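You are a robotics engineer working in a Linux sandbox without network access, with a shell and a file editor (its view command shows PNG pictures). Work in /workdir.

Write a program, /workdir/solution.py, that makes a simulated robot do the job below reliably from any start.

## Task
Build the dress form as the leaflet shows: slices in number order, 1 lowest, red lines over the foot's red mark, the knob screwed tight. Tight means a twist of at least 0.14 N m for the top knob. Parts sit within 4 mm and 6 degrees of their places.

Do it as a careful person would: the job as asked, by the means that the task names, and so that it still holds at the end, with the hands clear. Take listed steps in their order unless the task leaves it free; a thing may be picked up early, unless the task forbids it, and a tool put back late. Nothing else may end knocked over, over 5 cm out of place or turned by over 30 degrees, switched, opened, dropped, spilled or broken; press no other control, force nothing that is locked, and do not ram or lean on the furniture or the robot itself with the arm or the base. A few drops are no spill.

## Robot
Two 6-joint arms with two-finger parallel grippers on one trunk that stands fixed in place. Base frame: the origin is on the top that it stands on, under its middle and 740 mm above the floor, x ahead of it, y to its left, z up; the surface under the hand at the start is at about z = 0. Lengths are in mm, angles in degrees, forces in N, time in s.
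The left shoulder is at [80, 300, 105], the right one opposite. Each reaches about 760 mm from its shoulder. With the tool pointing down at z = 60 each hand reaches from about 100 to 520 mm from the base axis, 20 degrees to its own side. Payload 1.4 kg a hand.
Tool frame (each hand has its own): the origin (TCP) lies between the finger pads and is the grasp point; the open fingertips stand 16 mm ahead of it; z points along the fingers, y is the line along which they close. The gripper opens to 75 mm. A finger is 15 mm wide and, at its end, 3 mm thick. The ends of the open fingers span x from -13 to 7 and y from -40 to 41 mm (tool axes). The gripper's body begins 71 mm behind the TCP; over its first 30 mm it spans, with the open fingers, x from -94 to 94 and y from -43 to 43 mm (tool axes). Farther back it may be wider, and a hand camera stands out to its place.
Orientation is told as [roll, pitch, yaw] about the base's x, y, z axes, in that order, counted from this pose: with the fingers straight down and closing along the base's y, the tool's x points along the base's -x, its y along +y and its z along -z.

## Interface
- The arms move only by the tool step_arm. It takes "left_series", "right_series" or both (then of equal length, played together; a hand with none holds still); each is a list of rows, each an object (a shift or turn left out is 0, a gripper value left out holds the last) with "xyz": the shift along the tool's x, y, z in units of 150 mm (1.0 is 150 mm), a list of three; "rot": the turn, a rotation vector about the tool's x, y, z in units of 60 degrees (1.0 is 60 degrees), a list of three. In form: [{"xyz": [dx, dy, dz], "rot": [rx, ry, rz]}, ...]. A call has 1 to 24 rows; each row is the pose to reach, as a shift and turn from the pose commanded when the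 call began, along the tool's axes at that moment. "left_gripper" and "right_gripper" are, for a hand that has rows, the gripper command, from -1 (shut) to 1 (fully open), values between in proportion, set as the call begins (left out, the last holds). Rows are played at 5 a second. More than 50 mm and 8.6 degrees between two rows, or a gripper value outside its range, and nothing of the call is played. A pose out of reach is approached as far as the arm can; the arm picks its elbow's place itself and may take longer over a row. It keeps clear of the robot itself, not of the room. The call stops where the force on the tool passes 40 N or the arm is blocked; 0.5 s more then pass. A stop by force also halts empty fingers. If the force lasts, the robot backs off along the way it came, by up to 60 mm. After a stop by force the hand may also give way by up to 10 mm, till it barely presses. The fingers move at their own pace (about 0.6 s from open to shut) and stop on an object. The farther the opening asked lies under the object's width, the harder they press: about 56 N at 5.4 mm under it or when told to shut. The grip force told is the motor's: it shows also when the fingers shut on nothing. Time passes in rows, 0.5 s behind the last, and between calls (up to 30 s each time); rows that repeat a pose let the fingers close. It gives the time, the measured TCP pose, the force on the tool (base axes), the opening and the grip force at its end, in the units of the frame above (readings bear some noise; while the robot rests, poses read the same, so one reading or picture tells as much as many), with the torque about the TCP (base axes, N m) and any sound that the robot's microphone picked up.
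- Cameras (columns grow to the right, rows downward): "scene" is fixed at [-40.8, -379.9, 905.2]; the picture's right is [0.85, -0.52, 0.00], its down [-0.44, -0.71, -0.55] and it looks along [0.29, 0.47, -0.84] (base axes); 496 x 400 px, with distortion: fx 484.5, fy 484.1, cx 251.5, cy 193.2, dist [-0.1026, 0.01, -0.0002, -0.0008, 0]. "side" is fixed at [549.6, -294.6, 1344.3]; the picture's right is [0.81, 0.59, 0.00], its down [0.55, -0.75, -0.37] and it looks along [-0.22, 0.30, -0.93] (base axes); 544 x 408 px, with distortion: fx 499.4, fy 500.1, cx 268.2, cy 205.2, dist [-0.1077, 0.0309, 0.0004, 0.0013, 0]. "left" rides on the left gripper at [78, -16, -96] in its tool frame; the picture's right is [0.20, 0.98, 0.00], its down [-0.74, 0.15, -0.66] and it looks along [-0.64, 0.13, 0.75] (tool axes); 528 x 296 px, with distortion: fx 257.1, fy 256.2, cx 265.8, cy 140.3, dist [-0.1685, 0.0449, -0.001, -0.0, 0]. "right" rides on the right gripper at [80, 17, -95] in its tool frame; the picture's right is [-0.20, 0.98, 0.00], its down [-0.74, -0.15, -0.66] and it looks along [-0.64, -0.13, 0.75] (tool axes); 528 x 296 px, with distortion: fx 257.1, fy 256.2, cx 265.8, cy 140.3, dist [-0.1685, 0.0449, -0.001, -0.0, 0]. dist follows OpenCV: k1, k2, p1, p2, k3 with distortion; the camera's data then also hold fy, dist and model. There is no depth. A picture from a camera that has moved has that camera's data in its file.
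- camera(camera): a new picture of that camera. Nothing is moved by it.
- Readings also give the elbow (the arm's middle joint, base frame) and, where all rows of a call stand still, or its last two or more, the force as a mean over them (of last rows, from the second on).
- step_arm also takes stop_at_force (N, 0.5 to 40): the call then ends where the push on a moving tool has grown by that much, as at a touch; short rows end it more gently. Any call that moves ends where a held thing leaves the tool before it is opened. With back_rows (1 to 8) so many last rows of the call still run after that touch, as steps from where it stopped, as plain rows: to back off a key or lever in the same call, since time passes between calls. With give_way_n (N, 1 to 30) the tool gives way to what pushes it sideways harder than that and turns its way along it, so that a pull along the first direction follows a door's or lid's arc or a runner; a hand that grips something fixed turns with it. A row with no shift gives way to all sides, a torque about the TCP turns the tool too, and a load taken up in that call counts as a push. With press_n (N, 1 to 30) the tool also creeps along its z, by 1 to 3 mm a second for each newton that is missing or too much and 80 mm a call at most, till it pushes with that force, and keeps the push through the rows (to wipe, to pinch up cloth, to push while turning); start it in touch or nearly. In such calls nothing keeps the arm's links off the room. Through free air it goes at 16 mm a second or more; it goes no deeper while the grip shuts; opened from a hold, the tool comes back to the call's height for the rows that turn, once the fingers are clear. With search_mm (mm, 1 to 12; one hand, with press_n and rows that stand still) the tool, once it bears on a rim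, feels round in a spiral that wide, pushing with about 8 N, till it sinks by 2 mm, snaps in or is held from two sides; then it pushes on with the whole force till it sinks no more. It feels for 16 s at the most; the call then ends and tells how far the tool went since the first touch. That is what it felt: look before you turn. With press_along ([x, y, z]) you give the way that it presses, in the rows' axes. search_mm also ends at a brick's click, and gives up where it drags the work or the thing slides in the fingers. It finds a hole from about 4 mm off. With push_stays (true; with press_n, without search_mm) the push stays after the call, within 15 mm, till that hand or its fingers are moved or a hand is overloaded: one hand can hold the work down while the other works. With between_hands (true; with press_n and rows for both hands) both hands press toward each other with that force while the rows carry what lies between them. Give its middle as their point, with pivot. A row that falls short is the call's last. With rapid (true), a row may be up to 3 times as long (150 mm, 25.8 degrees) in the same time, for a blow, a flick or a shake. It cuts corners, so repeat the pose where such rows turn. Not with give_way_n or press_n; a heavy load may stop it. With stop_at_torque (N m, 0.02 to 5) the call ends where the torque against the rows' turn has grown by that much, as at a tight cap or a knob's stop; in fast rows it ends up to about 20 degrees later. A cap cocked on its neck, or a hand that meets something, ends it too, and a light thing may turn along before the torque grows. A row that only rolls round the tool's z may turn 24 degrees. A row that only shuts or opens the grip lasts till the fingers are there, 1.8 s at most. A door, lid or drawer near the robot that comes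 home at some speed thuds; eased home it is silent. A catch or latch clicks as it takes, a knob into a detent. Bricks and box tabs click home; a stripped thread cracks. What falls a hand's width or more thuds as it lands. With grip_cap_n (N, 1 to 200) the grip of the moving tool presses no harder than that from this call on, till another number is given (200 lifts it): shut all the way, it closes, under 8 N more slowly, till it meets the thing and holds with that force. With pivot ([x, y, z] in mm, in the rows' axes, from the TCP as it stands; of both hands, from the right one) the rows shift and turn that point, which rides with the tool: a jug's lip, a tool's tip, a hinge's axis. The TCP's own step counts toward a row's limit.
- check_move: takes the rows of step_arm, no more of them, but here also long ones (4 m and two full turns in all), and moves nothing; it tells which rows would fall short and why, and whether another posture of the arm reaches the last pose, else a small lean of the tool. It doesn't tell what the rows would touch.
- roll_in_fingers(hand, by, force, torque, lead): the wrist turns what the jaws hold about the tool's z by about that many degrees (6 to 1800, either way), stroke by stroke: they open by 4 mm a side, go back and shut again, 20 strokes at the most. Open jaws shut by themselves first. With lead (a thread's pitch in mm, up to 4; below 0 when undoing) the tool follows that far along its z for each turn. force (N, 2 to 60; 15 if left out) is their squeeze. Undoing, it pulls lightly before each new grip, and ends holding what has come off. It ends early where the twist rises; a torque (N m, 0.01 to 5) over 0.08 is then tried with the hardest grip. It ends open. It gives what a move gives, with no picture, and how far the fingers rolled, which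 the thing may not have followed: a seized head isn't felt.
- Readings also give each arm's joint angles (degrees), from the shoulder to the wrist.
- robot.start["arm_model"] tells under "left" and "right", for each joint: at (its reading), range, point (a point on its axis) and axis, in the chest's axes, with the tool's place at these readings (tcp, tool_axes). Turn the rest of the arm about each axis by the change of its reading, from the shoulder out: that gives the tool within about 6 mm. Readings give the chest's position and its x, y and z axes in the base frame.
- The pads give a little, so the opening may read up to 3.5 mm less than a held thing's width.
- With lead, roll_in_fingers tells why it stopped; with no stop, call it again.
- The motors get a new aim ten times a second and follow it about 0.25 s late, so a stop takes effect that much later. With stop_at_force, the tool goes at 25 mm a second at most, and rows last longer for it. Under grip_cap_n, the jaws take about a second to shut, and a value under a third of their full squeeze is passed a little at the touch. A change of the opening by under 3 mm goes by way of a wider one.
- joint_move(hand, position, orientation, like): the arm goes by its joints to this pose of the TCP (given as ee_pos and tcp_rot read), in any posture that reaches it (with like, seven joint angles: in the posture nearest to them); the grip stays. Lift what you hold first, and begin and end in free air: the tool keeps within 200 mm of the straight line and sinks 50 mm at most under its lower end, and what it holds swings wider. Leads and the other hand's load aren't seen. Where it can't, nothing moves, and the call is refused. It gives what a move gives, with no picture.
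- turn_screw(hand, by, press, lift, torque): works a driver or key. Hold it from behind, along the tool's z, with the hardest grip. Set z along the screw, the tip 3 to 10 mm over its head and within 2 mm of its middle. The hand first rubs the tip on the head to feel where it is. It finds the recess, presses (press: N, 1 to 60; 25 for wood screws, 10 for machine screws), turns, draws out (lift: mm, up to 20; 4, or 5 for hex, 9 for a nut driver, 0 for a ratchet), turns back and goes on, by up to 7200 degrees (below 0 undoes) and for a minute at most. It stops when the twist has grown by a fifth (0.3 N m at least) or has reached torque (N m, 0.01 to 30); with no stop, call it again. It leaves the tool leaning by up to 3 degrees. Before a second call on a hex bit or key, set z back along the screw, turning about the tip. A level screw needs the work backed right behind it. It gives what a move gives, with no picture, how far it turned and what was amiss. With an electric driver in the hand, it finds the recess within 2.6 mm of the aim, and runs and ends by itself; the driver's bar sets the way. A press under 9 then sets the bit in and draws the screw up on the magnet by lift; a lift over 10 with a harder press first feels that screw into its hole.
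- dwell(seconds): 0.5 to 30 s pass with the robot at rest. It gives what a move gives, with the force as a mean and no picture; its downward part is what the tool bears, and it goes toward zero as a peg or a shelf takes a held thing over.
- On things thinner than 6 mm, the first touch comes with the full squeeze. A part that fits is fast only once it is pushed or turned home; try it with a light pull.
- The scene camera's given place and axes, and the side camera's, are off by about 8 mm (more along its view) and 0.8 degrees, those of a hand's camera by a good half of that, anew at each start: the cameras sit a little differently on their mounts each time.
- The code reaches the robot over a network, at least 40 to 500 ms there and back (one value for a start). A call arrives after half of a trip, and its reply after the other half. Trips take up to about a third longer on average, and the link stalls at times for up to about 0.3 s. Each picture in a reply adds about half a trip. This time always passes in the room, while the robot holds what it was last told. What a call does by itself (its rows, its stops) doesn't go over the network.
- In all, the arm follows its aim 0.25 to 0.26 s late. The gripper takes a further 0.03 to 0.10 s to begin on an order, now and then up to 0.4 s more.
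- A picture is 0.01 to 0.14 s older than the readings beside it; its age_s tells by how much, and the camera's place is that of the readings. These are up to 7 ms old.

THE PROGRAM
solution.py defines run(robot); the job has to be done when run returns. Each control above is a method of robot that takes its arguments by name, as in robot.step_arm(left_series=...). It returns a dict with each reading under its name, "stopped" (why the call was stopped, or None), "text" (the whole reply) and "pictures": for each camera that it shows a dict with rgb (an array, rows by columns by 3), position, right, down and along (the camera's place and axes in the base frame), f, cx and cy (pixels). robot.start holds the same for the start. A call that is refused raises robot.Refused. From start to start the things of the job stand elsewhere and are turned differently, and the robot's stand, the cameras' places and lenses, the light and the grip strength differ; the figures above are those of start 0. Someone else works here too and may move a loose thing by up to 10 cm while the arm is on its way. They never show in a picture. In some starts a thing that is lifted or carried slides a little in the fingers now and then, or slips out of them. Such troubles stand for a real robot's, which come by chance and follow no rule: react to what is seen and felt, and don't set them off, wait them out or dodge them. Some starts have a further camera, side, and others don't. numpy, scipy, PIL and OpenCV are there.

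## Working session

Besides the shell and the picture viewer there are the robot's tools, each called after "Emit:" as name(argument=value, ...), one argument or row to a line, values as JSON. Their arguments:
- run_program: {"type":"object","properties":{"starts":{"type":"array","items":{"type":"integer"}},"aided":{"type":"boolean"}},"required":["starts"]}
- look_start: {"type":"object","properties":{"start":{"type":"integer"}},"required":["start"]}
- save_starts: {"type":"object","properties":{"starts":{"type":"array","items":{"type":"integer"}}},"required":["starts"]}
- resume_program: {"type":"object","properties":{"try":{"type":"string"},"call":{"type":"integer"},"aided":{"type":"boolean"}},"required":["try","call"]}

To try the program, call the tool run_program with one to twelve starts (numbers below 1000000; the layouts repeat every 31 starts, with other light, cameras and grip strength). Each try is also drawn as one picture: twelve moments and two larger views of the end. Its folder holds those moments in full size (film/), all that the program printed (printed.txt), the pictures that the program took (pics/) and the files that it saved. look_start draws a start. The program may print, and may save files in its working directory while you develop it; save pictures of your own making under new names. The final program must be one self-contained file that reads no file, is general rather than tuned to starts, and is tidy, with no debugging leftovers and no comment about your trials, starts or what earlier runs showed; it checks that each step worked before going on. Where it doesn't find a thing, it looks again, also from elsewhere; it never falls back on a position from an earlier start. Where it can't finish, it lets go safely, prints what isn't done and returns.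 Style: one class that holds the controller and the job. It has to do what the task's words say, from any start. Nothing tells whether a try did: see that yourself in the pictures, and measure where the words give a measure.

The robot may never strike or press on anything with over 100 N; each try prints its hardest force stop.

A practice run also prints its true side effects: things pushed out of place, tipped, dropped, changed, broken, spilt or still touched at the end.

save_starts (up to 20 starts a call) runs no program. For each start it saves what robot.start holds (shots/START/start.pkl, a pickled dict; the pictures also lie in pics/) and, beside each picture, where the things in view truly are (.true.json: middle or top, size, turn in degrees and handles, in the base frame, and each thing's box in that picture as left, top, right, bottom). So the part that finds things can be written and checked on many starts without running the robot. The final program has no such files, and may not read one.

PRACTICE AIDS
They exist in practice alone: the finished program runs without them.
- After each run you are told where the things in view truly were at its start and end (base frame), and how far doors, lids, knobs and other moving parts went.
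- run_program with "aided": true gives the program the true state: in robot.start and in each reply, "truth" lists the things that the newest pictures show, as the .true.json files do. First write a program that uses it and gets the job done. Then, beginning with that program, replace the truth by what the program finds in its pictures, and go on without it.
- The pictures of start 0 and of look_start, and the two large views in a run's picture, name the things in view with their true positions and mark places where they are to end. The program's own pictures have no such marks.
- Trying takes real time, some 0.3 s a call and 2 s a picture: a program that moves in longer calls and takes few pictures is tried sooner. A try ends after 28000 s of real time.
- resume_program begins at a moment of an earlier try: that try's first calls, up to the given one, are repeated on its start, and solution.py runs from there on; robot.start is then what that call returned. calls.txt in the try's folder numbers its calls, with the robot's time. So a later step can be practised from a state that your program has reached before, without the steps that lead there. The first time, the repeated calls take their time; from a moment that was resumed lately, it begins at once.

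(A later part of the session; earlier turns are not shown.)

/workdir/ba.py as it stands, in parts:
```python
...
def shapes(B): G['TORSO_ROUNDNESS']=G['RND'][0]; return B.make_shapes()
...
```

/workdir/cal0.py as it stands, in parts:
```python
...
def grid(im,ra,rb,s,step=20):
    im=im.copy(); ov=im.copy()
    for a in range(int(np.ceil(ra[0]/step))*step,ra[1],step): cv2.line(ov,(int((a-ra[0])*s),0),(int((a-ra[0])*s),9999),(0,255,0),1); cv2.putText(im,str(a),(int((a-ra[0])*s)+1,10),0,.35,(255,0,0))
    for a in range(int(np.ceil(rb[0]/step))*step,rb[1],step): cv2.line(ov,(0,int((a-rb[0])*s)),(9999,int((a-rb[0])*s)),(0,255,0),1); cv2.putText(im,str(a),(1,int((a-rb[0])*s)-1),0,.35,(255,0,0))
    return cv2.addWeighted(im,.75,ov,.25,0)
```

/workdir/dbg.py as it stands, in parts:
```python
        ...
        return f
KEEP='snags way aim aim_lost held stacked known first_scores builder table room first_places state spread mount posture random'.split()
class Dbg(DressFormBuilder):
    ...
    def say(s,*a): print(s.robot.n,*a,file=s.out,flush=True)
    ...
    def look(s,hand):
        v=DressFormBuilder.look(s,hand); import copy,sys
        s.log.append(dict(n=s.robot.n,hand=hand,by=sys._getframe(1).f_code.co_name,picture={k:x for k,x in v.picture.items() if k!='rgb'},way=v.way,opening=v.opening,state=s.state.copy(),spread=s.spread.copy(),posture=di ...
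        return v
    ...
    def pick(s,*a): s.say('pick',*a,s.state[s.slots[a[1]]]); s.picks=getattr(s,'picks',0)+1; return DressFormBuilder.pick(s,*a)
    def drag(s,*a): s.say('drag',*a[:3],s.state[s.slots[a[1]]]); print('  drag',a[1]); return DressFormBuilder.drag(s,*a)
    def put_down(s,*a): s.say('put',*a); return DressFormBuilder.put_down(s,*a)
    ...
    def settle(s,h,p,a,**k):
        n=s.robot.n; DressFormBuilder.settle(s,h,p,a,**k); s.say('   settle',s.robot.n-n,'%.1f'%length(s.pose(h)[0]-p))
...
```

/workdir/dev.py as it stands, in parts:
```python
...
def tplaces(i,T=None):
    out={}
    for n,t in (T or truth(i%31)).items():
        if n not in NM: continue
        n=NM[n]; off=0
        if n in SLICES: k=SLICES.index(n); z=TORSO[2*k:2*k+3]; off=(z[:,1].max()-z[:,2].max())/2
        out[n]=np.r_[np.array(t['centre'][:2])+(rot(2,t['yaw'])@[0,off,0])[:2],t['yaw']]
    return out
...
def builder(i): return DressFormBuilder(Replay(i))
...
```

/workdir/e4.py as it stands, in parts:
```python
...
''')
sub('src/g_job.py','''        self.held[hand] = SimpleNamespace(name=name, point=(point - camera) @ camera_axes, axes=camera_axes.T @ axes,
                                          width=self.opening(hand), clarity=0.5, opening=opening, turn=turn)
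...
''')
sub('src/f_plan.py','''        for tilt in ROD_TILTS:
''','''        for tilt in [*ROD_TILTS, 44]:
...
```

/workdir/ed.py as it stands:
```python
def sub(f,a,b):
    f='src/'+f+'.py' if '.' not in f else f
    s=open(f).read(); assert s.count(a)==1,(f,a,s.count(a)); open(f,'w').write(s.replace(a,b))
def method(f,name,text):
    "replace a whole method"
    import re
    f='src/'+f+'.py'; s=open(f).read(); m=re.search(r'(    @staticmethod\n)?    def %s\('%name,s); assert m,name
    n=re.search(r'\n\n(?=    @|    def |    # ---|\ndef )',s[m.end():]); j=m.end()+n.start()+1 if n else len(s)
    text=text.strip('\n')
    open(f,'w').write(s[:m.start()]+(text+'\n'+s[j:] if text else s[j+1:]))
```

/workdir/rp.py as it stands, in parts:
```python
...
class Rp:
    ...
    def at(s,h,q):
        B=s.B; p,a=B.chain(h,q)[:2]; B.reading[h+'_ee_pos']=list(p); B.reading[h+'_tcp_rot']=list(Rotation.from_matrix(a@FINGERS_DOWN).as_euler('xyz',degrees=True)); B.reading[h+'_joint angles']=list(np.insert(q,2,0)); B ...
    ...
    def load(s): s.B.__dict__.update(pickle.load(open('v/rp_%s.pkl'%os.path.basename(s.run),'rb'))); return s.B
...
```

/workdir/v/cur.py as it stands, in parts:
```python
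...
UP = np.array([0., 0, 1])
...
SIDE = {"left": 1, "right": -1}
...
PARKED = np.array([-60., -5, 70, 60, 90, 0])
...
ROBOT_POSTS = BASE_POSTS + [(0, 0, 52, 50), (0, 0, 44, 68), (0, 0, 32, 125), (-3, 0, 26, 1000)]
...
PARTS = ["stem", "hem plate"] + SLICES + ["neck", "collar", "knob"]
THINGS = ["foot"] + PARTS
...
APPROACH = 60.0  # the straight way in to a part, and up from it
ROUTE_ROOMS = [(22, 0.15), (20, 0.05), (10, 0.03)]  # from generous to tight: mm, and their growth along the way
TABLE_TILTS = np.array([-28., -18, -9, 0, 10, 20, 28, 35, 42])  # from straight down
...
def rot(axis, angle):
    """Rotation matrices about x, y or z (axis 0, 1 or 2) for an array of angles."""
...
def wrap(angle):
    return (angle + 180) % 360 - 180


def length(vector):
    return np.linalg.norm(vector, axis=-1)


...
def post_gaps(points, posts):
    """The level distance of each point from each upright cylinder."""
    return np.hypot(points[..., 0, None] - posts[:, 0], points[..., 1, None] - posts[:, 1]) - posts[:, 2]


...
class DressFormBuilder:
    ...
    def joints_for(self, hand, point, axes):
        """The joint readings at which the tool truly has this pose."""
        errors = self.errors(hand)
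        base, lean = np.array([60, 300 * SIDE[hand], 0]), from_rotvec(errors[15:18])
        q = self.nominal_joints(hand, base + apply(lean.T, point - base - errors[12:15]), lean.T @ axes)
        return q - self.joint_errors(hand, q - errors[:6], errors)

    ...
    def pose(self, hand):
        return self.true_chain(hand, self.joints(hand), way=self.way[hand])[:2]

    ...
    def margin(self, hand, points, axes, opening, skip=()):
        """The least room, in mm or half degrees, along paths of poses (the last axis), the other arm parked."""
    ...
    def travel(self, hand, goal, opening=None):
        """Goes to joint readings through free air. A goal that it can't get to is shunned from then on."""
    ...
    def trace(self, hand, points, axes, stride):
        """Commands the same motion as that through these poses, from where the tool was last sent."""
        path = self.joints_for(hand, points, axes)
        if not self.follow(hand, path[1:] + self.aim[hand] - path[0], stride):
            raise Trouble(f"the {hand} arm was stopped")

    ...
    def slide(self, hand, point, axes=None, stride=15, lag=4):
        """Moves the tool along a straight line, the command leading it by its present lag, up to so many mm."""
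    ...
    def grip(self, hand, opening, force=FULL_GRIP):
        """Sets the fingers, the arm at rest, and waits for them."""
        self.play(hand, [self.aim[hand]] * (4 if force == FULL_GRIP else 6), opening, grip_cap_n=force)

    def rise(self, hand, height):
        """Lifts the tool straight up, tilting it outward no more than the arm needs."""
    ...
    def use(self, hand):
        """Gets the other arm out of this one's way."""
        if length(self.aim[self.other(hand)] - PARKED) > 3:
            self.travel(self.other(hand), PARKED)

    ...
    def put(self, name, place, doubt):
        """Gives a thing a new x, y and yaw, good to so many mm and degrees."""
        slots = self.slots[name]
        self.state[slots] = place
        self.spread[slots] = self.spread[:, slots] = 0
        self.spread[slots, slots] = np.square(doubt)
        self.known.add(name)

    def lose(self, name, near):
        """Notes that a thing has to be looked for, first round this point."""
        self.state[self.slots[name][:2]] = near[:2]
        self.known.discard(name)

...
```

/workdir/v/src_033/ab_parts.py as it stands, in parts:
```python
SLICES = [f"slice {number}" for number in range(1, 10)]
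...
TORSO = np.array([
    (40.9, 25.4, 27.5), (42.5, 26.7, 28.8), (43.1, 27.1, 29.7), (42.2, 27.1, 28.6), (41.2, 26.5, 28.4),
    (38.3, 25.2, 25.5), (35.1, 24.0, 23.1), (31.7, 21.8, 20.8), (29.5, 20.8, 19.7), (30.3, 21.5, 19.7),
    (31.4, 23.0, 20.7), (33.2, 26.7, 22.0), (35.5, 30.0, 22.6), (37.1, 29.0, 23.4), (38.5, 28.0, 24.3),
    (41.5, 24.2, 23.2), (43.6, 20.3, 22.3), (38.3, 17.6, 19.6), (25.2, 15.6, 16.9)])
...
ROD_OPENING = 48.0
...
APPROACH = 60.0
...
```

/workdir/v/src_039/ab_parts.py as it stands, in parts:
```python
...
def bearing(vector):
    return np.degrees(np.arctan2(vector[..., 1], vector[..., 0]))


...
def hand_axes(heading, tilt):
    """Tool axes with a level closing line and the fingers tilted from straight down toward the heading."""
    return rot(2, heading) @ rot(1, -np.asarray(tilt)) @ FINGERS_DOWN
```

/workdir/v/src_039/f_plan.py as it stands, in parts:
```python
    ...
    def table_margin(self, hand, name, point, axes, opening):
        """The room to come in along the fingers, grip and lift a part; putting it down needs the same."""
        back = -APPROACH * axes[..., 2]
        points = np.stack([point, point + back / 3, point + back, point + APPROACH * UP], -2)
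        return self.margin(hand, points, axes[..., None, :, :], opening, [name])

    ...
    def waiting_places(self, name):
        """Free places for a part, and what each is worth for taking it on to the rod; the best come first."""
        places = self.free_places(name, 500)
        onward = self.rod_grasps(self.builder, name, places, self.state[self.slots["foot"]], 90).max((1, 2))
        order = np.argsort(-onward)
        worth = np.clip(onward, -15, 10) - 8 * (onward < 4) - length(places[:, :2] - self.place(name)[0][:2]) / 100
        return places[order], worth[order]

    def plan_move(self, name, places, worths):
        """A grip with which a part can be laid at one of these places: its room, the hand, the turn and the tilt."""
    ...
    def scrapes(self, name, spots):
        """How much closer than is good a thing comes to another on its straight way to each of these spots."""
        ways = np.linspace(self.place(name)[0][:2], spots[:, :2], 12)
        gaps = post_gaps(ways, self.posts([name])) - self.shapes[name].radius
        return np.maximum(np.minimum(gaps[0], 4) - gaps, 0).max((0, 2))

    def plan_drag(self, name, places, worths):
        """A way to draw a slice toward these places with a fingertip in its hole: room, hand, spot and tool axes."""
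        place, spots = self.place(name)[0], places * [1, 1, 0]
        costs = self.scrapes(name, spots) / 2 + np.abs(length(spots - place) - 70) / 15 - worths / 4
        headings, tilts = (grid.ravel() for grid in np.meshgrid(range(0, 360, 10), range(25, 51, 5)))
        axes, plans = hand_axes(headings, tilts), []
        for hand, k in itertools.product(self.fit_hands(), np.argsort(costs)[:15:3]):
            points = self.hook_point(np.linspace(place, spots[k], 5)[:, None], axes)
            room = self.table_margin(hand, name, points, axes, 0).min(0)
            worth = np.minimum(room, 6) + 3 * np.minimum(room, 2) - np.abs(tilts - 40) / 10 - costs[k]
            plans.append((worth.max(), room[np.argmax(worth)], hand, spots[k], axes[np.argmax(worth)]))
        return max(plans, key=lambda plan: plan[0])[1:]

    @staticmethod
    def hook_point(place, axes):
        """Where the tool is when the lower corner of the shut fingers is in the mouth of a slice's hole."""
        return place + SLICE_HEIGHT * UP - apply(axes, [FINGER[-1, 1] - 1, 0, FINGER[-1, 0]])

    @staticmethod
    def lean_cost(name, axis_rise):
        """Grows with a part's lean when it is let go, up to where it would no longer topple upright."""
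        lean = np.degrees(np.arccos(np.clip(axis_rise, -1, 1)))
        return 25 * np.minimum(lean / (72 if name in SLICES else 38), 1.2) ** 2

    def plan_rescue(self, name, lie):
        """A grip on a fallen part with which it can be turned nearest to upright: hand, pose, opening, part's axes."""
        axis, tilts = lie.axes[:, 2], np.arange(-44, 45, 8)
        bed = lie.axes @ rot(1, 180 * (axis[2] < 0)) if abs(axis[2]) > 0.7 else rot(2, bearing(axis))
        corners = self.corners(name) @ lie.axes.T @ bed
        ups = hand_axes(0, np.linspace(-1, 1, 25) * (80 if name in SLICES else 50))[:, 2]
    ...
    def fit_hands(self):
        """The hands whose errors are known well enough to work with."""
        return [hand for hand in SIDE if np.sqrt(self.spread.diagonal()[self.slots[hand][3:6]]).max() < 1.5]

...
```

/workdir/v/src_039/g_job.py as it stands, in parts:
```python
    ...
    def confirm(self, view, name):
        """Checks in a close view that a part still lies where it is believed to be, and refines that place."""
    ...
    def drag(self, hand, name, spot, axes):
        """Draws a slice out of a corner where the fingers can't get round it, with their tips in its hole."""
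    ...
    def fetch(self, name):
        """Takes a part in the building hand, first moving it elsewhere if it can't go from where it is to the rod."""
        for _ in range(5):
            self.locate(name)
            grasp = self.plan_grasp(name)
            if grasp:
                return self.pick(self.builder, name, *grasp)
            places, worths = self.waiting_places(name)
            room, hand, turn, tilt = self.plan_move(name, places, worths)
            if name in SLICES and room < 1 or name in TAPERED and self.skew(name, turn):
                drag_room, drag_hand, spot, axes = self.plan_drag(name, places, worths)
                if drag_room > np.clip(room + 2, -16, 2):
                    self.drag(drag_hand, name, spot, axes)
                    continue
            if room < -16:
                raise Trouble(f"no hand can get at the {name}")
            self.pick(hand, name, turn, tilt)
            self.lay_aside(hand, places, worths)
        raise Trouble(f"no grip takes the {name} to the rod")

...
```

View /workdir/v/a.png

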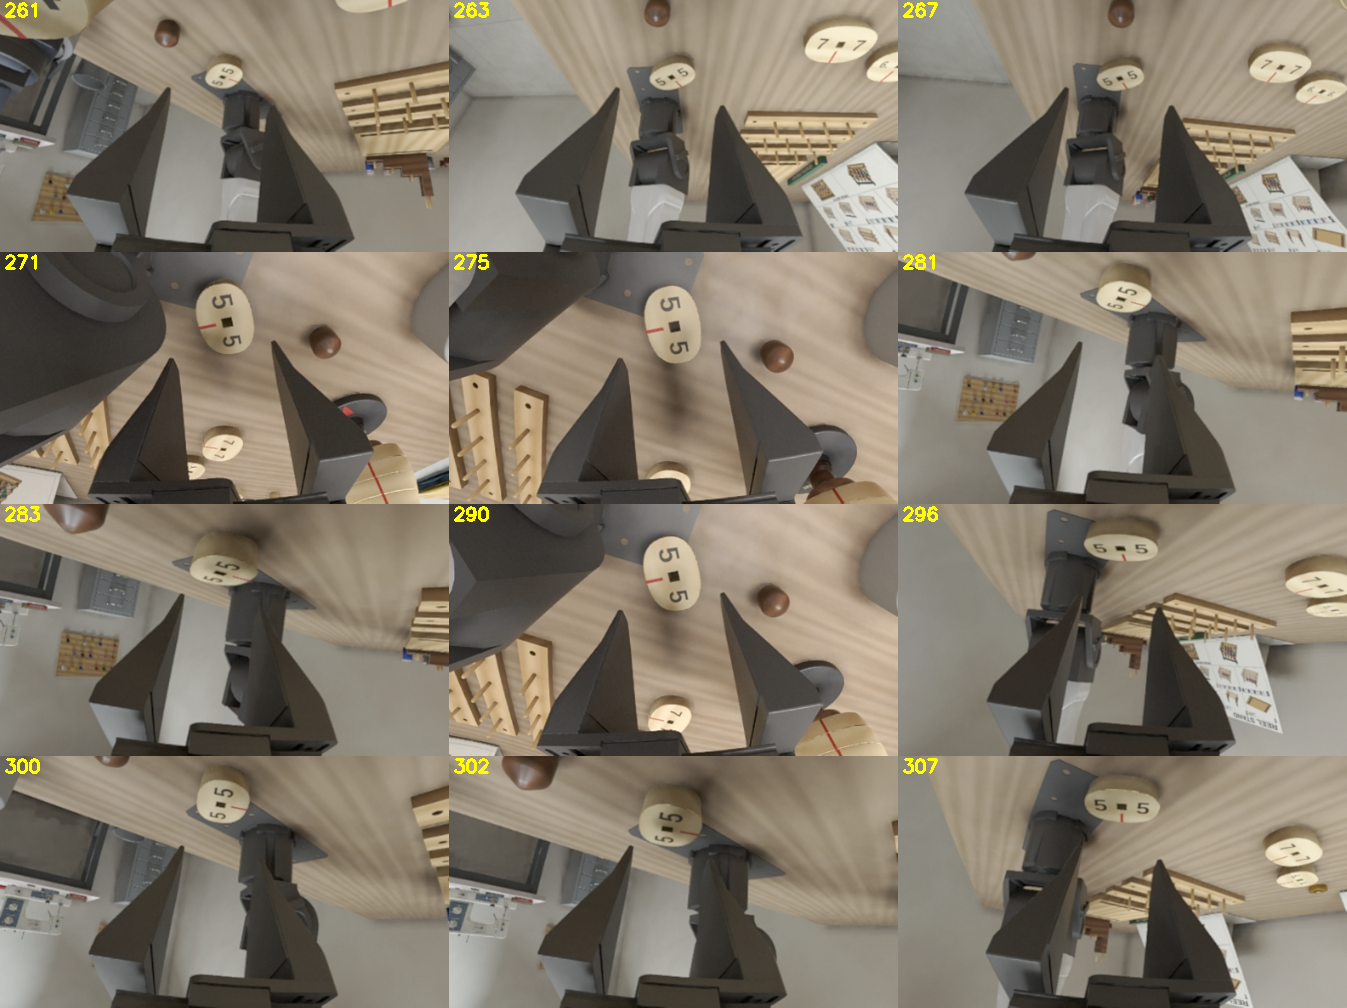

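```bash
cd /workdir && cat > t.py <<'E'
from dev import *
import os
seen=[]
for f in sorted(glob.glob('runs/*/log.pkl')):
    try: L=pickle.load(open(f,'rb'))
    except Exception as e: continue
    if not L or not isinstance(L[0],dict) or 'truth' not in L[0]: continue
    last={}; heldonce=set()
    for e in L:
        for h,x in e['held'].items():
            if x: heldonce.add(x.name)
        for n,t in e['truth'].items():
            if n not in THINGS: continue
            c=np.array(t['centre'])
            if n in last and n not in heldonce and length(c[:2]-last[n][0][:2])>25 and abs(c[2]-last[n][0][2])<2 and n!='foot':
                seen.append((f.split('/')[1],n,last[n][0][:2],c[:2],length(c[:2]-last[n][0][:2]),wrap(t['yaw']-last[n][1])))
            last[n]=(c,t['yaw'])
for s in seen: print(s[0],s[1],s[2].round(),s[3].round(),'d %.0f turn %.0f'%s[4:],'base %.0f'%length(np.abs(s[3])-[60,300]))
E
python3 t.py; cat lay.py
```

```text
015_start0 hem plate [509. 387.] [568. 325.] d 86 turn -7 base 509
020_start10 slice 4 [222. 486.] [235. 444.] d 44 turn -78 base 227
022_start10 slice 1 [421. 239.] [447. 278.] d 47 turn 2 base 388
025_start14 neck [485.  47.] [498.  77.] d 33 turn -8 base 492
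025_start14 neck [498.  77.] [510. 103.] d 29 turn 13 base 491
025_start19 neck [235. -63.] [221. -37.] d 30 turn -170 base 308
025_start2 slice 9 [240. 163.] [248. 191.] d 29 turn -1 base 217
025_start25 knob [347. -16.] [397. -13.] d 50 turn 30 base 443
025_start7 neck [ 378. -250.] [ 357. -194.] d 60 turn 21 base 315
028_start12 hem plate [483. 495.] [477. 454.] d 41 turn 1 base 445
028_start12 hem plate [477. 454.] [472. 413.] d 41 turn 2 base 427
028_start40 neck [473.  36.] [516. -13.] d 65 turn 63 base 539
028_start40 slice 8 [323. 174.] [267. 173.] d 56 turn -1 base 243
028_start44 stem [307. 677.] [251. 679.] d 56 turn -1 base 424
028_start46 slice 5 [134.  83.] [146.   9.] d 75 turn -21 base 303
028_start47 slice 1 [341. -76.] [ 303. -103.] d 47 turn 1 base 313
028_start47 slice 1 [ 303. -103.] [ 271. -125.] d 39 turn 0 base 274
032_start48 slice 9 [146. 265.] [118. 281.] d 32 turn 48 base 61
033_start48 slice 9 [146. 265.] [195. 224.] d 64 turn 3 base 155
034_start56 slice 2 [193. 350.] [362. 292.] d 179 turn -2 base 302
034_start58 slice 1 [426. -58.] [ 411. -143.] d 86 turn 0 base 385
034_start59 slice 3 [154. 271.] [201. 236.] d 59 turn 0 base 155
035_start57 stem [414. 278.] [443. 217.] d 68 turn 0 base 392
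035_start57 slice 4 [196. 358.] [172. 376.] d 30 turn -27 base 135
035_start57 slice 9 [489. 245.] [473. 318.] d 75 turn 6 base 413
035_start57 slice 9 [473. 318.] [417. 330.] d 57 turn 3 base 358
035_start60 slice 9 [481.  56.] [464.  30.] d 31 turn -3 base 486
035_start72 stem [135. 602.] [ 87. 625.] d 53 turn 9 base 326
035_start72 slice 8 [497. 448.] [471. 509.] d 66 turn 0 base 461
035_start72 slice 8 [471. 509.] [495. 572.] d 67 turn -1 base 513
035_start72 slice 8 [495. 572.] [463. 521.] d 60 turn 1 base 460
035_start79 slice 9 [146. 265.] [168. 195.] d 73 turn 4 base 151
035_start81 slice 2 [490. 324.] [489. 389.] d 65 turn -1 base 438
037_start104 stem [230. 327.] [322. 287.] d 100 turn -10 base 262
037_start105 slice 3 [359. 531.] [306. 495.] d 64 turn 3 base 314
import json,glob,pickle,numpy as np
def truth(i):
    T={}
    for f in glob.glob(f'shots/{i}/pics/*.true.json'):
        for t in json.load(open(f))['things']: T[t['name']]=t
    return T
if __name__=='__main__':
    import collections
    A=collections.defaultdict(list)
    for i in range(31):
        T=truth(i); s=pickle.load(open(f'shots/{i}/start.pkl','rb'))
        print(i,len(T),list(s['pictures']),s['left_ee_pos'],s['right_ee_pos'],s['left_tcp_rot'],T.get('dress form foot',{}).get('centre'),T.get('dress form foot',{}).get('yaw'),s['pictures']['scene']['position'])
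        for n,t in T.items(): A[n].append(t['centre']+[t['yaw'],t['tilt']]+t['size'])
    np.set_printoptions(linewidth=200,suppress=True)
    for n,a in A.items():
        a=np.array(a); print(n,len(a),a.min(0),a.max(0))
```

```bash
cd /workdir && cat > t.py <<'E'
from dev import *
B=builder(0); g=np.random.default_rng(0); P=np.array(ROBOT_POSTS); out=[]
for i in range(31):
    T=tplaces(i)
    for k,n in enumerate(PARTS):
        if n not in T: continue
        oth=[m for m in ['foot']+PARTS[k+1:] if m in T]
        c=0
        while c<100:
            p=T[n][:2]+g.uniform(40,100)*rot(2,g.uniform(0,360))[:2,0]
            if min(length(p-T[m][:2])-B.shapes[m].radius*.8 for m in oth)<B.shapes[n].radius*.8: 
                c+=.02; continue
            if length(np.abs(p)-[60,300])<60+B.shapes[n].radius or length(p)<45+B.shapes[n].radius: c+=.02; continue
            c+=1; out.append((k,post_gaps(p,P).min(),p[0]))
out=np.array(out); sl=(out[:,0]>1)&(out[:,0]<11)
for lo,hi in((-99,-15),(-15,-5),(-5,3),(3,10),(10,20),(20,35)):
    m=(out[:,1]>=lo)&(out[:,1]<hi); print(lo,hi,'slices %.2f%% others %.2f%%'%(100*(m&sl).mean(),100*(m&~sl).mean()))
print('x<60',(out[:,2]<60).mean(),'x<30',(out[:,2]<30).mean())
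E
python3 t.py; sed -n 1,400p src/e_find.py
```

```text
-99 -15 slices 0.05% others 0.03%
-15 -5 slices 0.13% others 0.04%
-5 3 slices 0.19% others 0.03%
3 10 slices 0.18% others 0.06%
10 20 slices 0.41% others 0.14%
20 35 slices 1.05% others 0.25%
x<60 0.006183521376987148 x<30 0.001615098867123509

    # ---------------------------------------------------------------- finding things

    def observe(self, view, name):
        """Looks for a thing where it is believed to be and learns from it. Gives the fit, if it is in sight."""
        self.fade(view.hand, view.q)
        point, axes, jacobian = self.relative(view, name)
        if not (0.5 * length(point) < point[2] < 600 and length(self.project(view, point) - [264, 148]) < 290):
            return None
        if name == "rod":
            # Its shiny faces may vanish against the background, so they tell nothing sure about its yaw.
            jacobian[:, self.slots["foot"][2]] = 0
        floor = np.diag([0.15, 0.15, 0.2 + 0.004 * point[2], 0.7, 0.7, 0.7]) ** 2
        expected = jacobian @ self.spread @ jacobian.T + floor
        slack = np.diag([1, 1, 1, 0.3, 0.3, 0.3]) ** 2
        found = self.fit(view, self.shapes[name], point, axes, expected + slack, self.cover(view, name))
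        on_table = name in self.known and name not in self.stacked
        if found is None or found.share < {"foot": 0.3, "rod": 0.06}.get(name, 0.55 if on_table else 0.12):
            return None
        change = np.linalg.solve(np.linalg.inv(expected) + found.information, found.pull)
        surprise = np.sqrt(change @ np.linalg.solve(expected, change))
        found.good = found.score > 0.4 and found.agreement > 0.4 and surprise < 6
        if found.good:
            self.learn(jacobian, found, floor)
        return found

    def observe_fingers(self, view):
        """Learns from the fingers' outline how the camera sits on the hand."""
        point, axes, jacobian = self.relative(view, "tool")
        floor = np.diag([0.3, 0.3, 0.8, 0.5, 0.5, 0.5]) ** 2
        cover = np.full_like(view.hand_depth, 1e4)
        cover[-80:] = 1
        expected = jacobian @ self.spread @ jacobian.T + floor
        found = self.fit(view, self.fingers(view.opening), point, axes, expected, cover)
        if found and found.score > 0.5:
            self.learn(jacobian, found, floor)

    def cover(self, view, name):
        """Depth of what may hide a thing: the hand, its load, and the form as far as it is built."""
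        depth = view.hand_depth.copy()
        for other in ["foot", "rod"] + self.stacked if "foot" in self.known else []:
            if other != name:
                self.draw(view, depth, self.shapes[other], *self.relative(view, other)[:2])
        return depth

    def from_above(self, view, height, step):
        """A view laid out on a level plane, y growing with the row: colours, where they are valid, and the grid."""
        x, y = (np.arange(0, size, step, np.float32) + low for low, size in zip(ROOM_CORNER[:2], ROOM_SIZE))
        grid = np.dstack(np.broadcast_arrays(x, y[:, None], np.float32(height))).astype(np.float32)
        camera, turn = self.camera_pose(view)
        points = (grid - np.float32(camera)) @ np.float32(turn)
        pixels = self.project(view, points)
        free = np.float32(cv2.erode(view.hand_depth, np.ones((7, 7))) > 1e3)
        valid = (self.sample(free, pixels) > 0.99) & (length(points) < 2.6 * (camera[2] - height))
        colour = self.sample(view.light, pixels)
        colour[~valid] = np.median(view.light, (0, 1))
        return colour, valid, grid

    @staticmethod
    def peaks(response, count, apart):
        """Rows and columns of the highest local maxima."""
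        row, column = np.nonzero((response == cv2.dilate(response, np.ones((apart, apart)))) & (response > 0))
        best = np.argsort(-response[row, column])[:count]
        return list(zip(row[best], column[best]))

    def spot_slices(self, view):
        """The slices that a view shows, known by their marks: name, place, yaw and likeness."""
        colour, valid, grid = self.from_above(view, SLICE_HEIGHT, 1.5)
        detail = self.markings(colour)
        inner, outer = (cv2.GaussianBlur(colour[..., 0], (0, 0), size) for size in (1.7, 4))
        holes = (outer - inner) * outer
        spots = [(column + dx, row + dy) for row, column in self.peaks(holes * valid, 25, 5)
                 for dx in (-0.5, 0.0, 0.5) for dy in (-0.5, 0.0, 0.5)]
        if not spots:
            return []
        layers = cv2.split(detail)
        patches = np.array([np.dstack([cv2.getRectSubPix(layer, (65, 65), spot) for layer in layers]).ravel()
                            for spot in spots])
        patterns, weights = self.patterns
        likeness = patches @ patterns.T / np.sqrt(patches ** 2 @ weights.T + 1e-6)
        camera, turn = self.camera_pose(view)
        sightings = []
        while likeness.max() > 0.53:
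            spot, pattern = np.unravel_index(np.argmax(likeness), likeness.shape)
            point = grid[0, 0] + np.r_[1.5 * np.array(spots[spot]), 0]
            sightings.append(SimpleNamespace(name=SLICES[pattern // 72], place=np.r_[point[:2], 5 * (pattern % 72)],
                                             likeness=likeness.max(), view=view, ray=unit(point - camera) @ turn))
            likeness[length(np.array(spots) - spots[spot]) < 20] = 0
        return sightings

    def calibrate_roughly(self, views):
        """Fits the arms' errors and the slices' places to the rays along which the slices' holes were seen."""
        start, stiffness = self.state.copy(), np.linalg.inv(self.spread)
        for scales in ((60, 40, 25, 15, 10, 6), (10, 6, 4, 3)):
            sightings = [sighting for view in views for sighting in self.spot_slices(view)]
            for name in {sighting.name for sighting in sightings}:
                own = [sighting for sighting in sightings if sighting.name == name]
                places = np.array([sighting.place for sighting in own])
                likeness = np.array([sighting.likeness for sighting in own])
                support = (length(places[:, None, :2] - places[:, :2]) < 1.5 * scales[0]) @ likeness ** 6
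                self.put(name, places[np.argmax(support + likeness / 100)], 0)
                stiffness[self.slots[name][:2], self.slots[name][:2]] = 1e-4
                stiffness[self.slots[name][2], self.slots[name][2]] = 1 / 4 ** 2
                start[self.slots[name]] = self.state[self.slots[name]]
            for scale in scales:
                information, pull = stiffness.copy(), stiffness @ (start - self.state)
                for sighting in sightings:
                    point, axes, jacobian = self.relative(sighting.view, sighting.name)
                    rim = SLICE_HEIGHT * axes[:, 2]
                    across = np.eye(3) - np.outer(sighting.ray, sighting.ray)
                    lever = across @ (jacobian[:3] + np.radians(np.cross(jacobian[3:].T, rim)).T)
                    miss = -across @ (point + rim)
                    weight = 1 / (1 + (length(miss) / scale) ** 2) ** 2 / (0.7 * scale) ** 2
                    information += weight * lever.T @ lever
                    pull += weight * lever.T @ miss
                self.state += np.linalg.solve(information, pull)
        self.spread = np.linalg.inv(information)

    def overhead(self, views):
        """The median of the views, laid out just above the table at 3 mm a pixel; also where that is valid."""
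        grid = self.from_above(views[0], 10, 3)[2]
        colours, valid = np.empty((len(views), *grid.shape), np.float32), np.empty((len(views), *grid.shape[:2]), bool)
        for k, view in enumerate(views):
            colours[k], valid[k], _ = self.from_above(view, 10, 3)
        colours[~valid & valid.any(0)] = np.inf
        colours.sort(0)
        middle = np.maximum(valid.sum(0) - 1, 0) // 2
        return np.take_along_axis(colours, middle[None, ..., None], 0)[0], valid.any(0), grid

    @staticmethod
    def busyness(colour):
        """Near 0 where a view from above is as plain as the table, near 1 on outlines."""
        slope = np.square(np.gradient(np.log(colour + 0.08), axis=(0, 1))).sum((0, -1))
        return slope / (slope + 0.08 ** 2)

    def spot_turned(self, name, views):
        """Places, not far from the other things, where the views show a circle like the thing's upper rim."""
        radius, height = max(PROFILES[name], key=lambda corner: corner[0] + corner[1] / 4)
        directions = count = 0
        for view in views:
            colour, valid, grid = self.from_above(view, height, 2)
            dy, dx = np.gradient(np.log(colour + 0.08), axis=(0, 1))
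            valid = ndimage.binary_erosion(valid)
            power = (dx * dx + dy * dy).mean(-1) + 0.02 ** 2
            directions = directions + np.array([dx * dx - dy * dy, 2 * dx * dy]).mean(-1) * valid / power
            count = count + valid
        y, x = 2 * np.mgrid[-30:31, -30:31]
        ring, angle = np.exp(-((np.hypot(x, y) - radius) / 2) ** 2), 2 * np.arctan2(y, x)
        response = sum(cv2.filter2D(layer / (count + 0.3), -1, ring * wave)
                       for layer, wave in zip(directions, (np.cos(angle), np.sin(angle))))
        response[cKDTree(self.first_places).query(grid[..., :2])[0] > 260] = 0
        for other in self.known - set(self.stacked):
            response[length(grid[..., :2] - self.place(other)[0][:2]) < 0.8 * self.shapes[other].radius + 8] = 0
        return [np.r_[grid[spot][:2], 0] for spot in self.peaks(response, 8, 11)]

    def mark_yaw(self, place, views):
        """The foot's yaw, by the redness round its top."""
        yaws = np.arange(0, 360, 3)
        ring = np.r_[place[:2], 0] + rot(2, yaws) @ np.mean(FOOT_MARK, 0)
        redness = 0
        for view in views:
            camera, turn = self.camera_pose(view)
            colour = self.sample(view.light, self.project(view, (ring - camera) @ turn))
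            redness = redness + np.maximum(colour[:, 0] - 1.7 * colour[:, 1], 0)
        return yaws[np.argmax(ndimage.gaussian_filter1d(redness, 3, mode="wrap"))]

    def mistaken(self, name, views, middle):
        """Knob and neck are alike in size; tells whether the views show the other one's shade round a point."""
        shades = []
        for view in views:
            camera, turn = self.camera_pose(view)
            pixels = self.project(view, (middle - camera) @ turn + 8 * rot(2, np.arange(0, 360, 20))[..., 0])
            if (self.sample(view.hand_depth, pixels) > 1e3).all():
                green = view.light[..., 1]
                shades.append(np.median(self.sample(green, pixels)) / np.median(green[view.hand_depth > 1e3]))
        return bool(shades) and name == ("knob" if np.median(shades) > 0.58 else "neck")

    def try_place(self, name, place, views):
        """How well the views bear out that a thing is at a place; the filter is left as it was."""
        saved = self.state.copy(), self.spread.copy(), dict(self.posture), set(self.known)
        self.put(name, place, [4, 4, 5])
        scores = []
        for view in sorted(views, key=lambda view: length(self.relative(view, name)[0])):
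            found = self.observe(view, name)
            if found:
                scores.append(found.score * found.agreement * (1 if found.good else 0.5))
            if len(scores) == 5 or (len(scores) == 3 and max(scores) < 0.15):
                break
        place = self.state[self.slots[name]]
        self.state, self.spread, self.posture, self.known = saved
        return sum(scores) / (len(scores) + 0.3) * (not self.mistaken(name, views, np.r_[place[:2], 14])), place

    def find(self, name, views, share=0.0):
        """Searches the views for a thing, which must score this share of what it first did. Tells if it was found."""
        self.known.discard(name)
        if name in SLICES:
            places = [seen.place for view in views for seen in self.spot_slices(view) if seen.name == name]
        else:
            places = self.spot_turned(name, views)
        if name == "foot":
            places = [np.r_[place[:2], self.mark_yaw(place, views)] for place in places]
        trials = [self.try_place(name, place, views) for place in places]
        score, place = max(trials, key=lambda trial: trial[0], default=(0, None))
        if score < max(0.25, share * self.first_scores.get(name, 0)):
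            return False
        if not share:
            self.first_scores[name] = score
        self.put(name, place, [2, 2, 4])
        for view in views:
            self.observe(view, name)
        return True

    def spot_strays(self, name, views):
        """Points on the table where the views show something of a part's size that no known thing explains."""
        colour, valid = map(self.to_cells, self.overhead(views)[:2])
        tone, cells = np.log(colour + 0.08), self.cells() + ROOM_CELL / 2
        free = (valid > 0.9) & (self.table > 5) & (post_gaps(cells, self.posts()).min(-1) > 4)
        odd = 0
        for _ in range(3):
            plain = np.dstack([free * (1 - odd) + 1e-6] * 3)
            table = cv2.GaussianBlur(tone * plain, (0, 0), 6) / cv2.GaussianBlur(plain, (0, 0), 6)
            odd = 1 - 1 / (1 + (length(tone - table) / 0.3) ** 4)
        odd = cv2.GaussianBlur(np.float32(free * odd), (0, 0), 0.5 * self.shapes[name].radius / ROOM_CELL)
        return [cells[peak] for peak in self.peaks(odd, 6, 7) if odd[peak] > 0.1]

    @staticmethod
    def cells():
        return ROOM_CORNER[:2] + ROOM_CELL * np.dstack(np.indices(ROOM_SIZE[:2] // ROOM_CELL))

    @staticmethod
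    def to_cells(image):
        """A view from above, averaged over the room's cells."""
        size = tuple(ROOM_SIZE[1::-1] // ROOM_CELL)
        return cv2.resize(np.float32(image).swapaxes(0, 1), size, interpolation=cv2.INTER_AREA)

    def match_lie(self, name, views, lie, doubt):
        """The best of many random changes of a part's middle and axes, by the edges in all views."""
        shape = self.shapes[name]
        changes = doubt * self.random.normal(size=(800, 6)) * self.random.random((800, 1)) ** 0.3
        changes[0] = 0
        arm = shape.height / 2 * lie.axes[:, 2]
        at_base = changes - np.c_[np.cross(np.radians(changes[:, 3:]), arm), 0 * changes[:, 3:]]
        scores, weight = np.zeros(len(changes)), 30
        for view in views:
            camera, turn = self.camera_pose(view)
            edges = self.visible_edges(view, shape, (lie.middle - arm - camera) @ turn, turn.T @ lie.axes, view.cover)
            if edges.share > 0.2:
                scores += edges.weight.sum() * self.agreement(view, edges, at_base @ np.kron(np.eye(2), turn))
                weight += edges.weight.sum()
        # The knob's ends are easily mixed up, but on its side it always rests with its tip down.
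        rise = (from_rotvec(changes[:, 3:]) @ lie.axes[:, 2])[:, 2]
        scores[(name == "knob") & (rise > -0.07) & (rise < 0.8)] = 0
        best = changes[np.argmax(scores)]
        return SimpleNamespace(middle=lie.middle + best[:3], axes=from_rotvec(best[3:]) @ lie.axes,
                               score=scores.max() / weight, evidence=scores.max() - 0.25 * weight)

    def make_out(self, name, views, near):
        """How a part lies near a point, on whichever side and maybe on top of another: middle, axes and score."""
        def remoteness(view):
            camera, turn = self.camera_pose(view)
            point, view.cover = (middle - camera) @ turn, self.cover(view, name)
            return length(point) + 1000 * (self.sample(view.cover, self.project(view, point[None]))[0] < point[2] - 30)

        middle = np.r_[near[:2], 14]
        views = sorted(views, key=remoteness)[:4]
        lies = [SimpleNamespace(middle=middle, axes=rot(2, yaw) @ rot(1, pitch))
                for yaw in range(0, 360, 20) for pitch in (0, 180 if name in SLICES else 95)]
        doubt = np.array([9, 9, 8, 10, 10, 8]) * (1.0 if name in SLICES else 0.7)
        for scale, kept in ((1, 36), (0.7, 24), (0.5, 14), (0.35, 10), (0.2, 6), (0.12, 4), (0.07, 2)):
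            lies = sorted((self.match_lie(name, views, lie, scale * doubt) for lie in lies[:kept]),
                          key=lambda lie: -lie.evidence)
        best = lies[0]
        if best.middle[2] + (self.corners(name) @ best.axes[2]).min() < -6 or self.mistaken(name, views, best.middle):
            best.score = best.evidence = 0
        return best

    def corners(self, name):
        """The corners of a part's faces, from its middle."""
        return self.shapes[name].faces[:, 0] - self.shapes[name].height / 2 * UP

    def likely_spots(self, name, views):
        """Where a lost part may be, by these views: first if it stands as it should, then in any way at all."""
        if self.find(name, views, 0.65):
            yield self.place(name)[0]
        self.known.discard(name)
        sightings = [seen for view in views for seen in self.spot_slices(view)]
        spots = [seen.place[:2] for seen in sorted(sightings, key=lambda seen: -seen.likeness) if seen.name == name][:2]
        spots += [spot for spot in self.spot_strays(name, views) if not any(
            seen.name != name and seen.likeness > 0.62 and length(seen.place[:2] - spot) < 20 for seen in sightings)]
        lies = sorted((self.make_out(name, views, spot) for spot in spots), key=lambda lie: -lie.evidence)
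        yield from [lie.middle for lie in lies[:3] if lie.score > 0.3]

    def tall_points(self, views):
        """Points on whatever stands up from the table, from features that two views share."""
        features = []
        for view in views:
            lens = view.picture
            keys, looks = cv2.SIFT_create(800).detectAndCompute(lens["rgb"], np.uint8(view.hand_depth > 1e3))
            if len(keys) > 10:
                matrix = np.array([[lens["f"], 0, lens["cx"]], [0, lens["fy"], lens["cy"]], [0, 0, 1]])
                flat = cv2.undistortPoints(cv2.KeyPoint_convert(keys), matrix, np.array(lens["dist"]))[:, 0]
                camera, turn = self.camera_pose(view)
                features.append((camera, unit(np.c_[flat, np.ones(len(flat))]) @ turn.T, unit(looks)))
        points = [np.zeros((0, 3))]
        for (camera, rays, looks), (camera2, rays2, looks2) in itertools.combinations(features, 2):
            unlike = 1 - looks @ looks2.T
            best, second = np.partition(unlike, 1, 1)[:, :2].T
            rays2 = rays2[unlike.argmin(1)]
            normal = np.cross(rays, rays2)
            depth = (np.cross(camera2 - camera, rays2) * normal).sum(-1) / (length(normal) ** 2 + 1e-9)
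            met = (best < 0.5 * second) & (np.abs(unit(normal) @ (camera2 - camera)) < 2) & (length(normal) > 0.15)
            points.append((camera + depth[:, None] * rays)[met & (depth > 100)])
        points = np.vstack(points)
        points = points[(points[:, 2] > 30) & (points[:, 2] < 290)]
        return points[cKDTree(points).query_ball_point(points, 30, return_length=True) > 3]

    def map_room(self, views):
        """Maps the free table, and the distance of every point from what else is there."""
        colour, valid, grid = self.overhead(views)
        things = self.posts()[len(ROBOT_POSTS):]
        beside = np.array([post_gaps(row, things).min(-1) for row in grid])
        colour = cv2.medianBlur(colour, 5)
        ratio = np.log((colour + 0.08) / (np.median(colour[(beside > 12) & (beside < 30)], 0) + 0.08))
        table = ((self.busyness(colour) < 0.6) & valid & (np.abs(ratio.mean(-1) + 0.2) < 0.47)
                 & (np.ptp(ratio, axis=-1) < 0.18) | (beside < 12))
        disc = np.hypot(*np.mgrid[-6:7, -6:7]) < 6.5
        regions = ndimage.label(ndimage.binary_erosion(table, disc))[0]
        table = ndimage.binary_dilation(np.isin(regions, regions[beside < 0]) & (regions > 0), disc)
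        blobs = ndimage.label(~table)[0]
        table |= (np.bincount(blobs.ravel()) < 200)[blobs]
        self.table = self.to_cells(3 * ndimage.distance_transform_edt(table))
        points = self.tall_points(views)
        points = points[length(np.abs(points[:, :2]) - [60, 300]) > 160]
        cells = np.clip((points[:, :2] - ROOM_CORNER[:2]) // ROOM_CELL, 0, np.array(self.table.shape) - 1).astype(int)
        heights = np.full(self.table.shape, 45.0)
        np.maximum.at(heights, tuple(cells.T), points[:, 2])
        crowded = ndimage.uniform_filter(np.float32(heights > 60), 7) > 0.15
        taken = (self.table < 2) | crowded & (heights > 60)
        self.set_room(np.where(taken, ndimage.maximum_filter(heights, (3, 7)), -100))

    def set_room(self, heights):
        free = np.arange(0, ROOM_SIZE[2], ROOM_CELL) > heights[..., None]
        self.room = ROOM_CELL * (ndimage.distance_transform_edt(free) - 0.5)

    def posts(self, skip=()):
        """Upright cylinders round the arms' bases, the camera pole and the things: x, y, radius, height."""
        posts, in_hand = list(ROBOT_POSTS), {held.name for held in self.held.values() if held}
        for name in sorted(self.known.union(self.stacked) - set(skip) - in_hand):
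            stacked = name in self.stacked
            if stacked and "foot" in skip:
                continue
            shape, (point, axes) = self.shapes[name], self.place("foot" if stacked else name)
            top, width = shape.height + (self.seat(name) if stacked else 0), np.abs(shape.faces[..., 1]).max()
            if name == "foot":
                posts += [(*point[:2], shape.radius, 16), (*point[:2], 20, top), (*point[:2], 7, ROD_TOP)]
            else:
                posts += [(*(point + end * (shape.radius - width) * axes[:, 0])[:2], width + 1, top)
                          for end in ((-1, 0, 1) if name in SLICES else (0,))]
        return np.array(posts)

    def seat(self, name=None):
        """The height at which a part, or else the next one, sits on the rod."""
        below = self.stacked if name is None else PARTS[:PARTS.index(name)]
        return sum(self.shapes[part].height for part in ["foot"] + below)
```

```bash
cd /workdir && cat ed.py && cat > t.py <<'E'
from ed import *
method('src/f_plan.py','plan_drag','''    def plan_drag(self, name, places, worths):
        """A way to draw a slice toward these places with a fingertip: room, hand, hold, spot and tool axes.

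        The hold is in the slice's hole or, if that is out of reach, on its top so far toward one of its ends.
        """
        (place, lie), spots = self.place(name), places * [1, 1, 0]
        costs = self.scrapes(name, spots) / 2 + np.abs(length(spots - place) - 70) / 15 - worths / 4
        headings, tilts = (grid.ravel() for grid in np.meshgrid(range(0, 360, 10), range(25, 51, 5)))
        axes, plans = hand_axes(headings, tilts), []
        end = (TORSO[2 * SLICES.index(name):][[0, 2], 0] - END_HOLD_RIMS).min()
        for hold in (0, -end, end):
            for hand, k in itertools.product(self.fit_hands(), np.argsort(costs)[:15:3]):
                points = self.hook_point(np.linspace(place, spots[k], 5)[:, None] + hold * lie[:, 0], axes)
                looking = self.look_points(points[0], axes)
                room = np.minimum(self.table_margin(hand, name, points, axes, 0).min(0),
                                  self.margin(hand, looking, axes[:, None], ROD_OPENING, [name]))
                worth = np.minimum(room, 6) + 3 * np.minimum(room, 2) - np.abs(tilts - 40) / 10 - costs[k]
                best = np.argmax(worth)
                plans.append((worth[best] - 6 * (hold != 0), room[best], hand, hold, spots[k], axes[best]))
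            _, *plan = max(plans, key=lambda plan: plan[0])
            if plan[0] > 1:
                break
        return plan

    @staticmethod
    def look_points(point, axes):
        """Where the tool stops to look on its way to hooking a slice at this point."""
        return (point + 8 * UP)[..., None, :] - axes[..., None, :, 2] * [[APPROACH], [20]]
''')
method('src/g_job.py','drag','''    def drag(self, hand, name, hold, spot, axes):
        """Draws a slice out of a corner where the fingers can't get round it, bearing on it with their tips."""
        def hook(height):
            place, lie = self.place(name)
            return self.hook_point(place + hold * lie[:, 0] + height * UP, axes)

        self.use(hand)
        self.travel(hand, self.joints_for(hand, self.look_points(hook(0), axes)[0], axes), ROD_OPENING)
        self.confirm(self.look(hand), name)
        self.slide(hand, self.look_points(hook(0), axes)[1], axes)
        self.confirm(self.look(hand), name)
        self.grip(hand, 0)
        self.slide(hand, hook(4), axes)
        self.settle(hand, hook(4), axes, within=1.0)
        self.slide(hand, hook(-8), axes, stride=4)
        self.known.discard(name)
        way = np.linspace(0, spot - self.place(name)[0], 6)
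        self.trace(hand, hook(-4) + way, axes, 10)
        self.lose(name, spot)
        self.rise(hand, self.pose(hand)[0][2] + APPROACH)
''')
sub('src/g_job.py','''                drag_room, drag_hand, spot, axes = self.plan_drag(name, places, worths)
                if drag_room > np.clip(room + 2, -16, 2):
                    self.drag(drag_hand, name, spot, axes)
''','''                drag_room, drag_hand, *way = self.plan_drag(name, places, worths)
                if drag_room > np.clip(room + 2, -16, 2):
                    self.drag(drag_hand, name, *way)
''')
sub('src/ab_parts.py','''ROUTE_ROOMS =''','''END_HOLD_RIMS = (12, 5)  # a fingertip that draws a slice keeps so far inside its lower and its upper rim
ROUTE_ROOMS =''')
sub('src/f_plan.py','''        """Where the tool is when the lower corner of the shut fingers is in the mouth of a slice's hole."""''','''        """Where the tool is when the lower corner of the shut fingers is a slice's height above a place."""''')
sub('dbg.py',"s.say('drag',*a[:3],","s.say('drag',*a[:4],")
E
python3 t.py && cat > t.py <<'E'
from rp import *
R=Rp('040_start107'); B=R.load(); B.builder='left'; B.stacked=PARTS[:6]
for h in SIDE: R.at(h,PARKED.copy())
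B.put('slice 5',np.array([91,-204,31.]),[2,2,3])
pl,w=B.waiting_places('slice 5'); t=time.time()
print(B.plan_move('slice 5',pl,w),time.time()-t); p=B.plan_drag('slice 5',pl,w); print(p[:4],bearing(p[4][:,2]),np.degrees(np.arccos(-p[4][2,2])),time.time()-t)
KEEP='snags way aim aim_lost held stacked known first_scores builder table room first_places state spread mount posture random'.split()
pics={h:{k:v for k,v in B.robot.start['pictures'][h].items() if k!='rgb'} for h in SIDE}
pickle.dump(dict(n=315,pics=pics,reading={k:v for k,v in B.reading.items() if k!='pictures'},vars={k:getattr(B,k) for k in KEEP}),open('v/snap107.pkl','wb'))
E
python3 t.py
```

```text
def sub(f,a,b):
    f='src/'+f+'.py' if '.' not in f else f
    s=open(f).read(); assert s.count(a)==1,(f,a,s.count(a)); open(f,'w').write(s.replace(a,b))
def method(f,name,text):
    "replace a whole method"
    import re
    f='src/'+f+'.py'; s=open(f).read(); m=re.search(r'(    @staticmethod\n)?    def %s\('%name,s); assert m,name
    n=re.search(r'\n\n(?=    @|    def |    # ---|\ndef )',s[m.end():]); j=m.end()+n.start()+1 if n else len(s)
    text=text.strip('\n')
    open(f,'w').write(s[:m.start()]+(text+'\n'+s[j:] if text else s[j+1:]))Traceback (most recent call last):
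  File "/workdir/t.py", line 2, in <module>
    method('src/f_plan.py','plan_drag','''    def plan_drag(self, name, places, worths):
    ~~~~~~^^^^^^^^^^^^^^^^^^^^^^^^^^^^^^^^^^^^^^^^^^^^^^^^^^^^^^^^^^^^^^^^^^^^^^^^^^^^^^
            """A way to draw a slice toward these places with a fingertip: room, hand, hold, spot and tool axes.
            ^^^^^^^^^^^^^^^^^^^^^^^^^^^^^^^^^^^^^^^^^^^^^^^^^^^^^^^^^^^^^^^^^^^^^^^^^^^^^^^^^^^^^^^^^^^^^^^^^^^^
    ...<25 lines>...
            return (point + 8 * UP)[..., None, :] - axes[..., None, :, 2] * [[APPROACH], [20]]
            ^^^^^^^^^^^^^^^^^^^^^^^^^^^^^^^^^^^^^^^^^^^^^^^^^^^^^^^^^^^^^^^^^^^^^^^^^^^^^^^^^^
    ''')
    ^^^^
  File "/workdir/ed.py", line 7, in method
    f='src/'+f+'.py'; s=open(f).read(); m=re.search(r'(    @staticmethod\n)?    def %s\('%name,s); assert m,name
                        ~~~~^^^
FileNotFoundError: [Errno 2] No such file or directory: 'src/src/f_plan.py.py'
Traceback (most recent call last):
  File "/workdir/t.py", line 2, in <module>
    method('src/f_plan.py','plan_drag','''    def plan_drag(self, name, places, worths):
    ~~~~~~^^^^^^^^^^^^^^^^^^^^^^^^^^^^^^^^^^^^^^^^^^^^^^^^^^^^^^^^^^^^^^^^^^^^^^^^^^^^^^
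  File "/workdir/ed.py", line 7, in method
    f='src/'+f+'.py'; s=open(f).read(); m=re.search(r'(    @staticmethod\n)?    def %s\('%name,s); assert m,name
                        ~~~~^^^
FileNotFoundError: [Errno 2] No such file or directory: 'src/src/f_plan.py.py'
```

```bash
cd /workdir && sed -i "s#method('src/f_plan.py'#method('f_plan'#; s#method('src/g_job.py'#method('g_job'#" t.py && python3 t.py && cat > t.py <<'E'
from rp import *
R=Rp('040_start107'); B=R.load(); B.builder='left'; B.stacked=PARTS[:6]
for h in SIDE: R.at(h,PARKED.copy())
B.put('slice 5',np.array([91,-204,31.]),[2,2,3])
pl,w=B.waiting_places('slice 5'); t=time.time()
print(B.plan_move('slice 5',pl,w),time.time()-t); p=B.plan_drag('slice 5',pl,w); print(p[:4],bearing(p[4][:,2]),np.degrees(np.arccos(-p[4][2,2])),time.time()-t)
KEEP='snags way aim aim_lost held stacked known first_scores builder table room first_places state spread mount posture random'.split()
pics={h:{k:v for k,v in B.robot.start['pictures'][h].items() if k!='rgb'} for h in SIDE}
pickle.dump(dict(n=315,pics=pics,reading={k:v for k,v in B.reading.items() if k!='pictures'},vars={k:getattr(B,k) for k in KEEP}),open('v/snap107.pkl','wb'))
E
python3 t.py
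```

```text
Traceback (most recent call last):
  File "/workdir/t.py", line 59, in <module>
    sub('src/ab_parts.py','''ROUTE_ROOMS =''','''END_HOLD_RIMS = (12, 5)  # a fingertip that draws a slice keeps so far inside its lower and its upper rim
    ~~~^^^^^^^^^^^^^^^^^^^^^^^^^^^^^^^^^^^^^^^^^^^^^^^^^^^^^^^^^^^^^^^^^^^^^^^^^^^^^^^^^^^^^^^^^^^^^^^^^^^^^^^^^^^^^^^^^^^^^^^^^^^^^^^^^^^^^^^^^^^^^^^^^^^
  File "/workdir/ed.py", line 3, in sub
    s=open(f).read(); assert s.count(a)==1,(f,a,s.count(a)); open(f,'w').write(s.replace(a,b))
                             ^^^^^^^^^^^^^
AssertionError: ('src/ab_parts.py', 'ROUTE_ROOMS =', 0)
Traceback (most recent call last):
  File "/workdir/t.py", line 52, in <module>
    sub('src/g_job.py','''                drag_room, drag_hand, spot, axes = self.plan_drag(name, places, worths)
    ~~~^^^^^^^^^^^^^^^^^^^^^^^^^^^^^^^^^^^^^^^^^^^^^^^^^^^^^^^^^^^^^^^^^^^^^^^^^^^^^^^^^^^^^^^^^^^^^^^^^^^^^^^^^^
  File "/workdir/ed.py", line 3, in sub
    s=open(f).read(); assert s.count(a)==1,(f,a,s.count(a)); open(f,'w').write(s.replace(a,b))
                             ^^^^^^^^^^^^^
AssertionError: ('src/g_job.py', '                drag_room, drag_hand, spot, axes = self.plan_drag(name, places, worths)\n                if drag_room > np.clip(room + 2, -16, 2):\n                    self.drag(drag_hand, name, spot, axes)\n', 0)
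```

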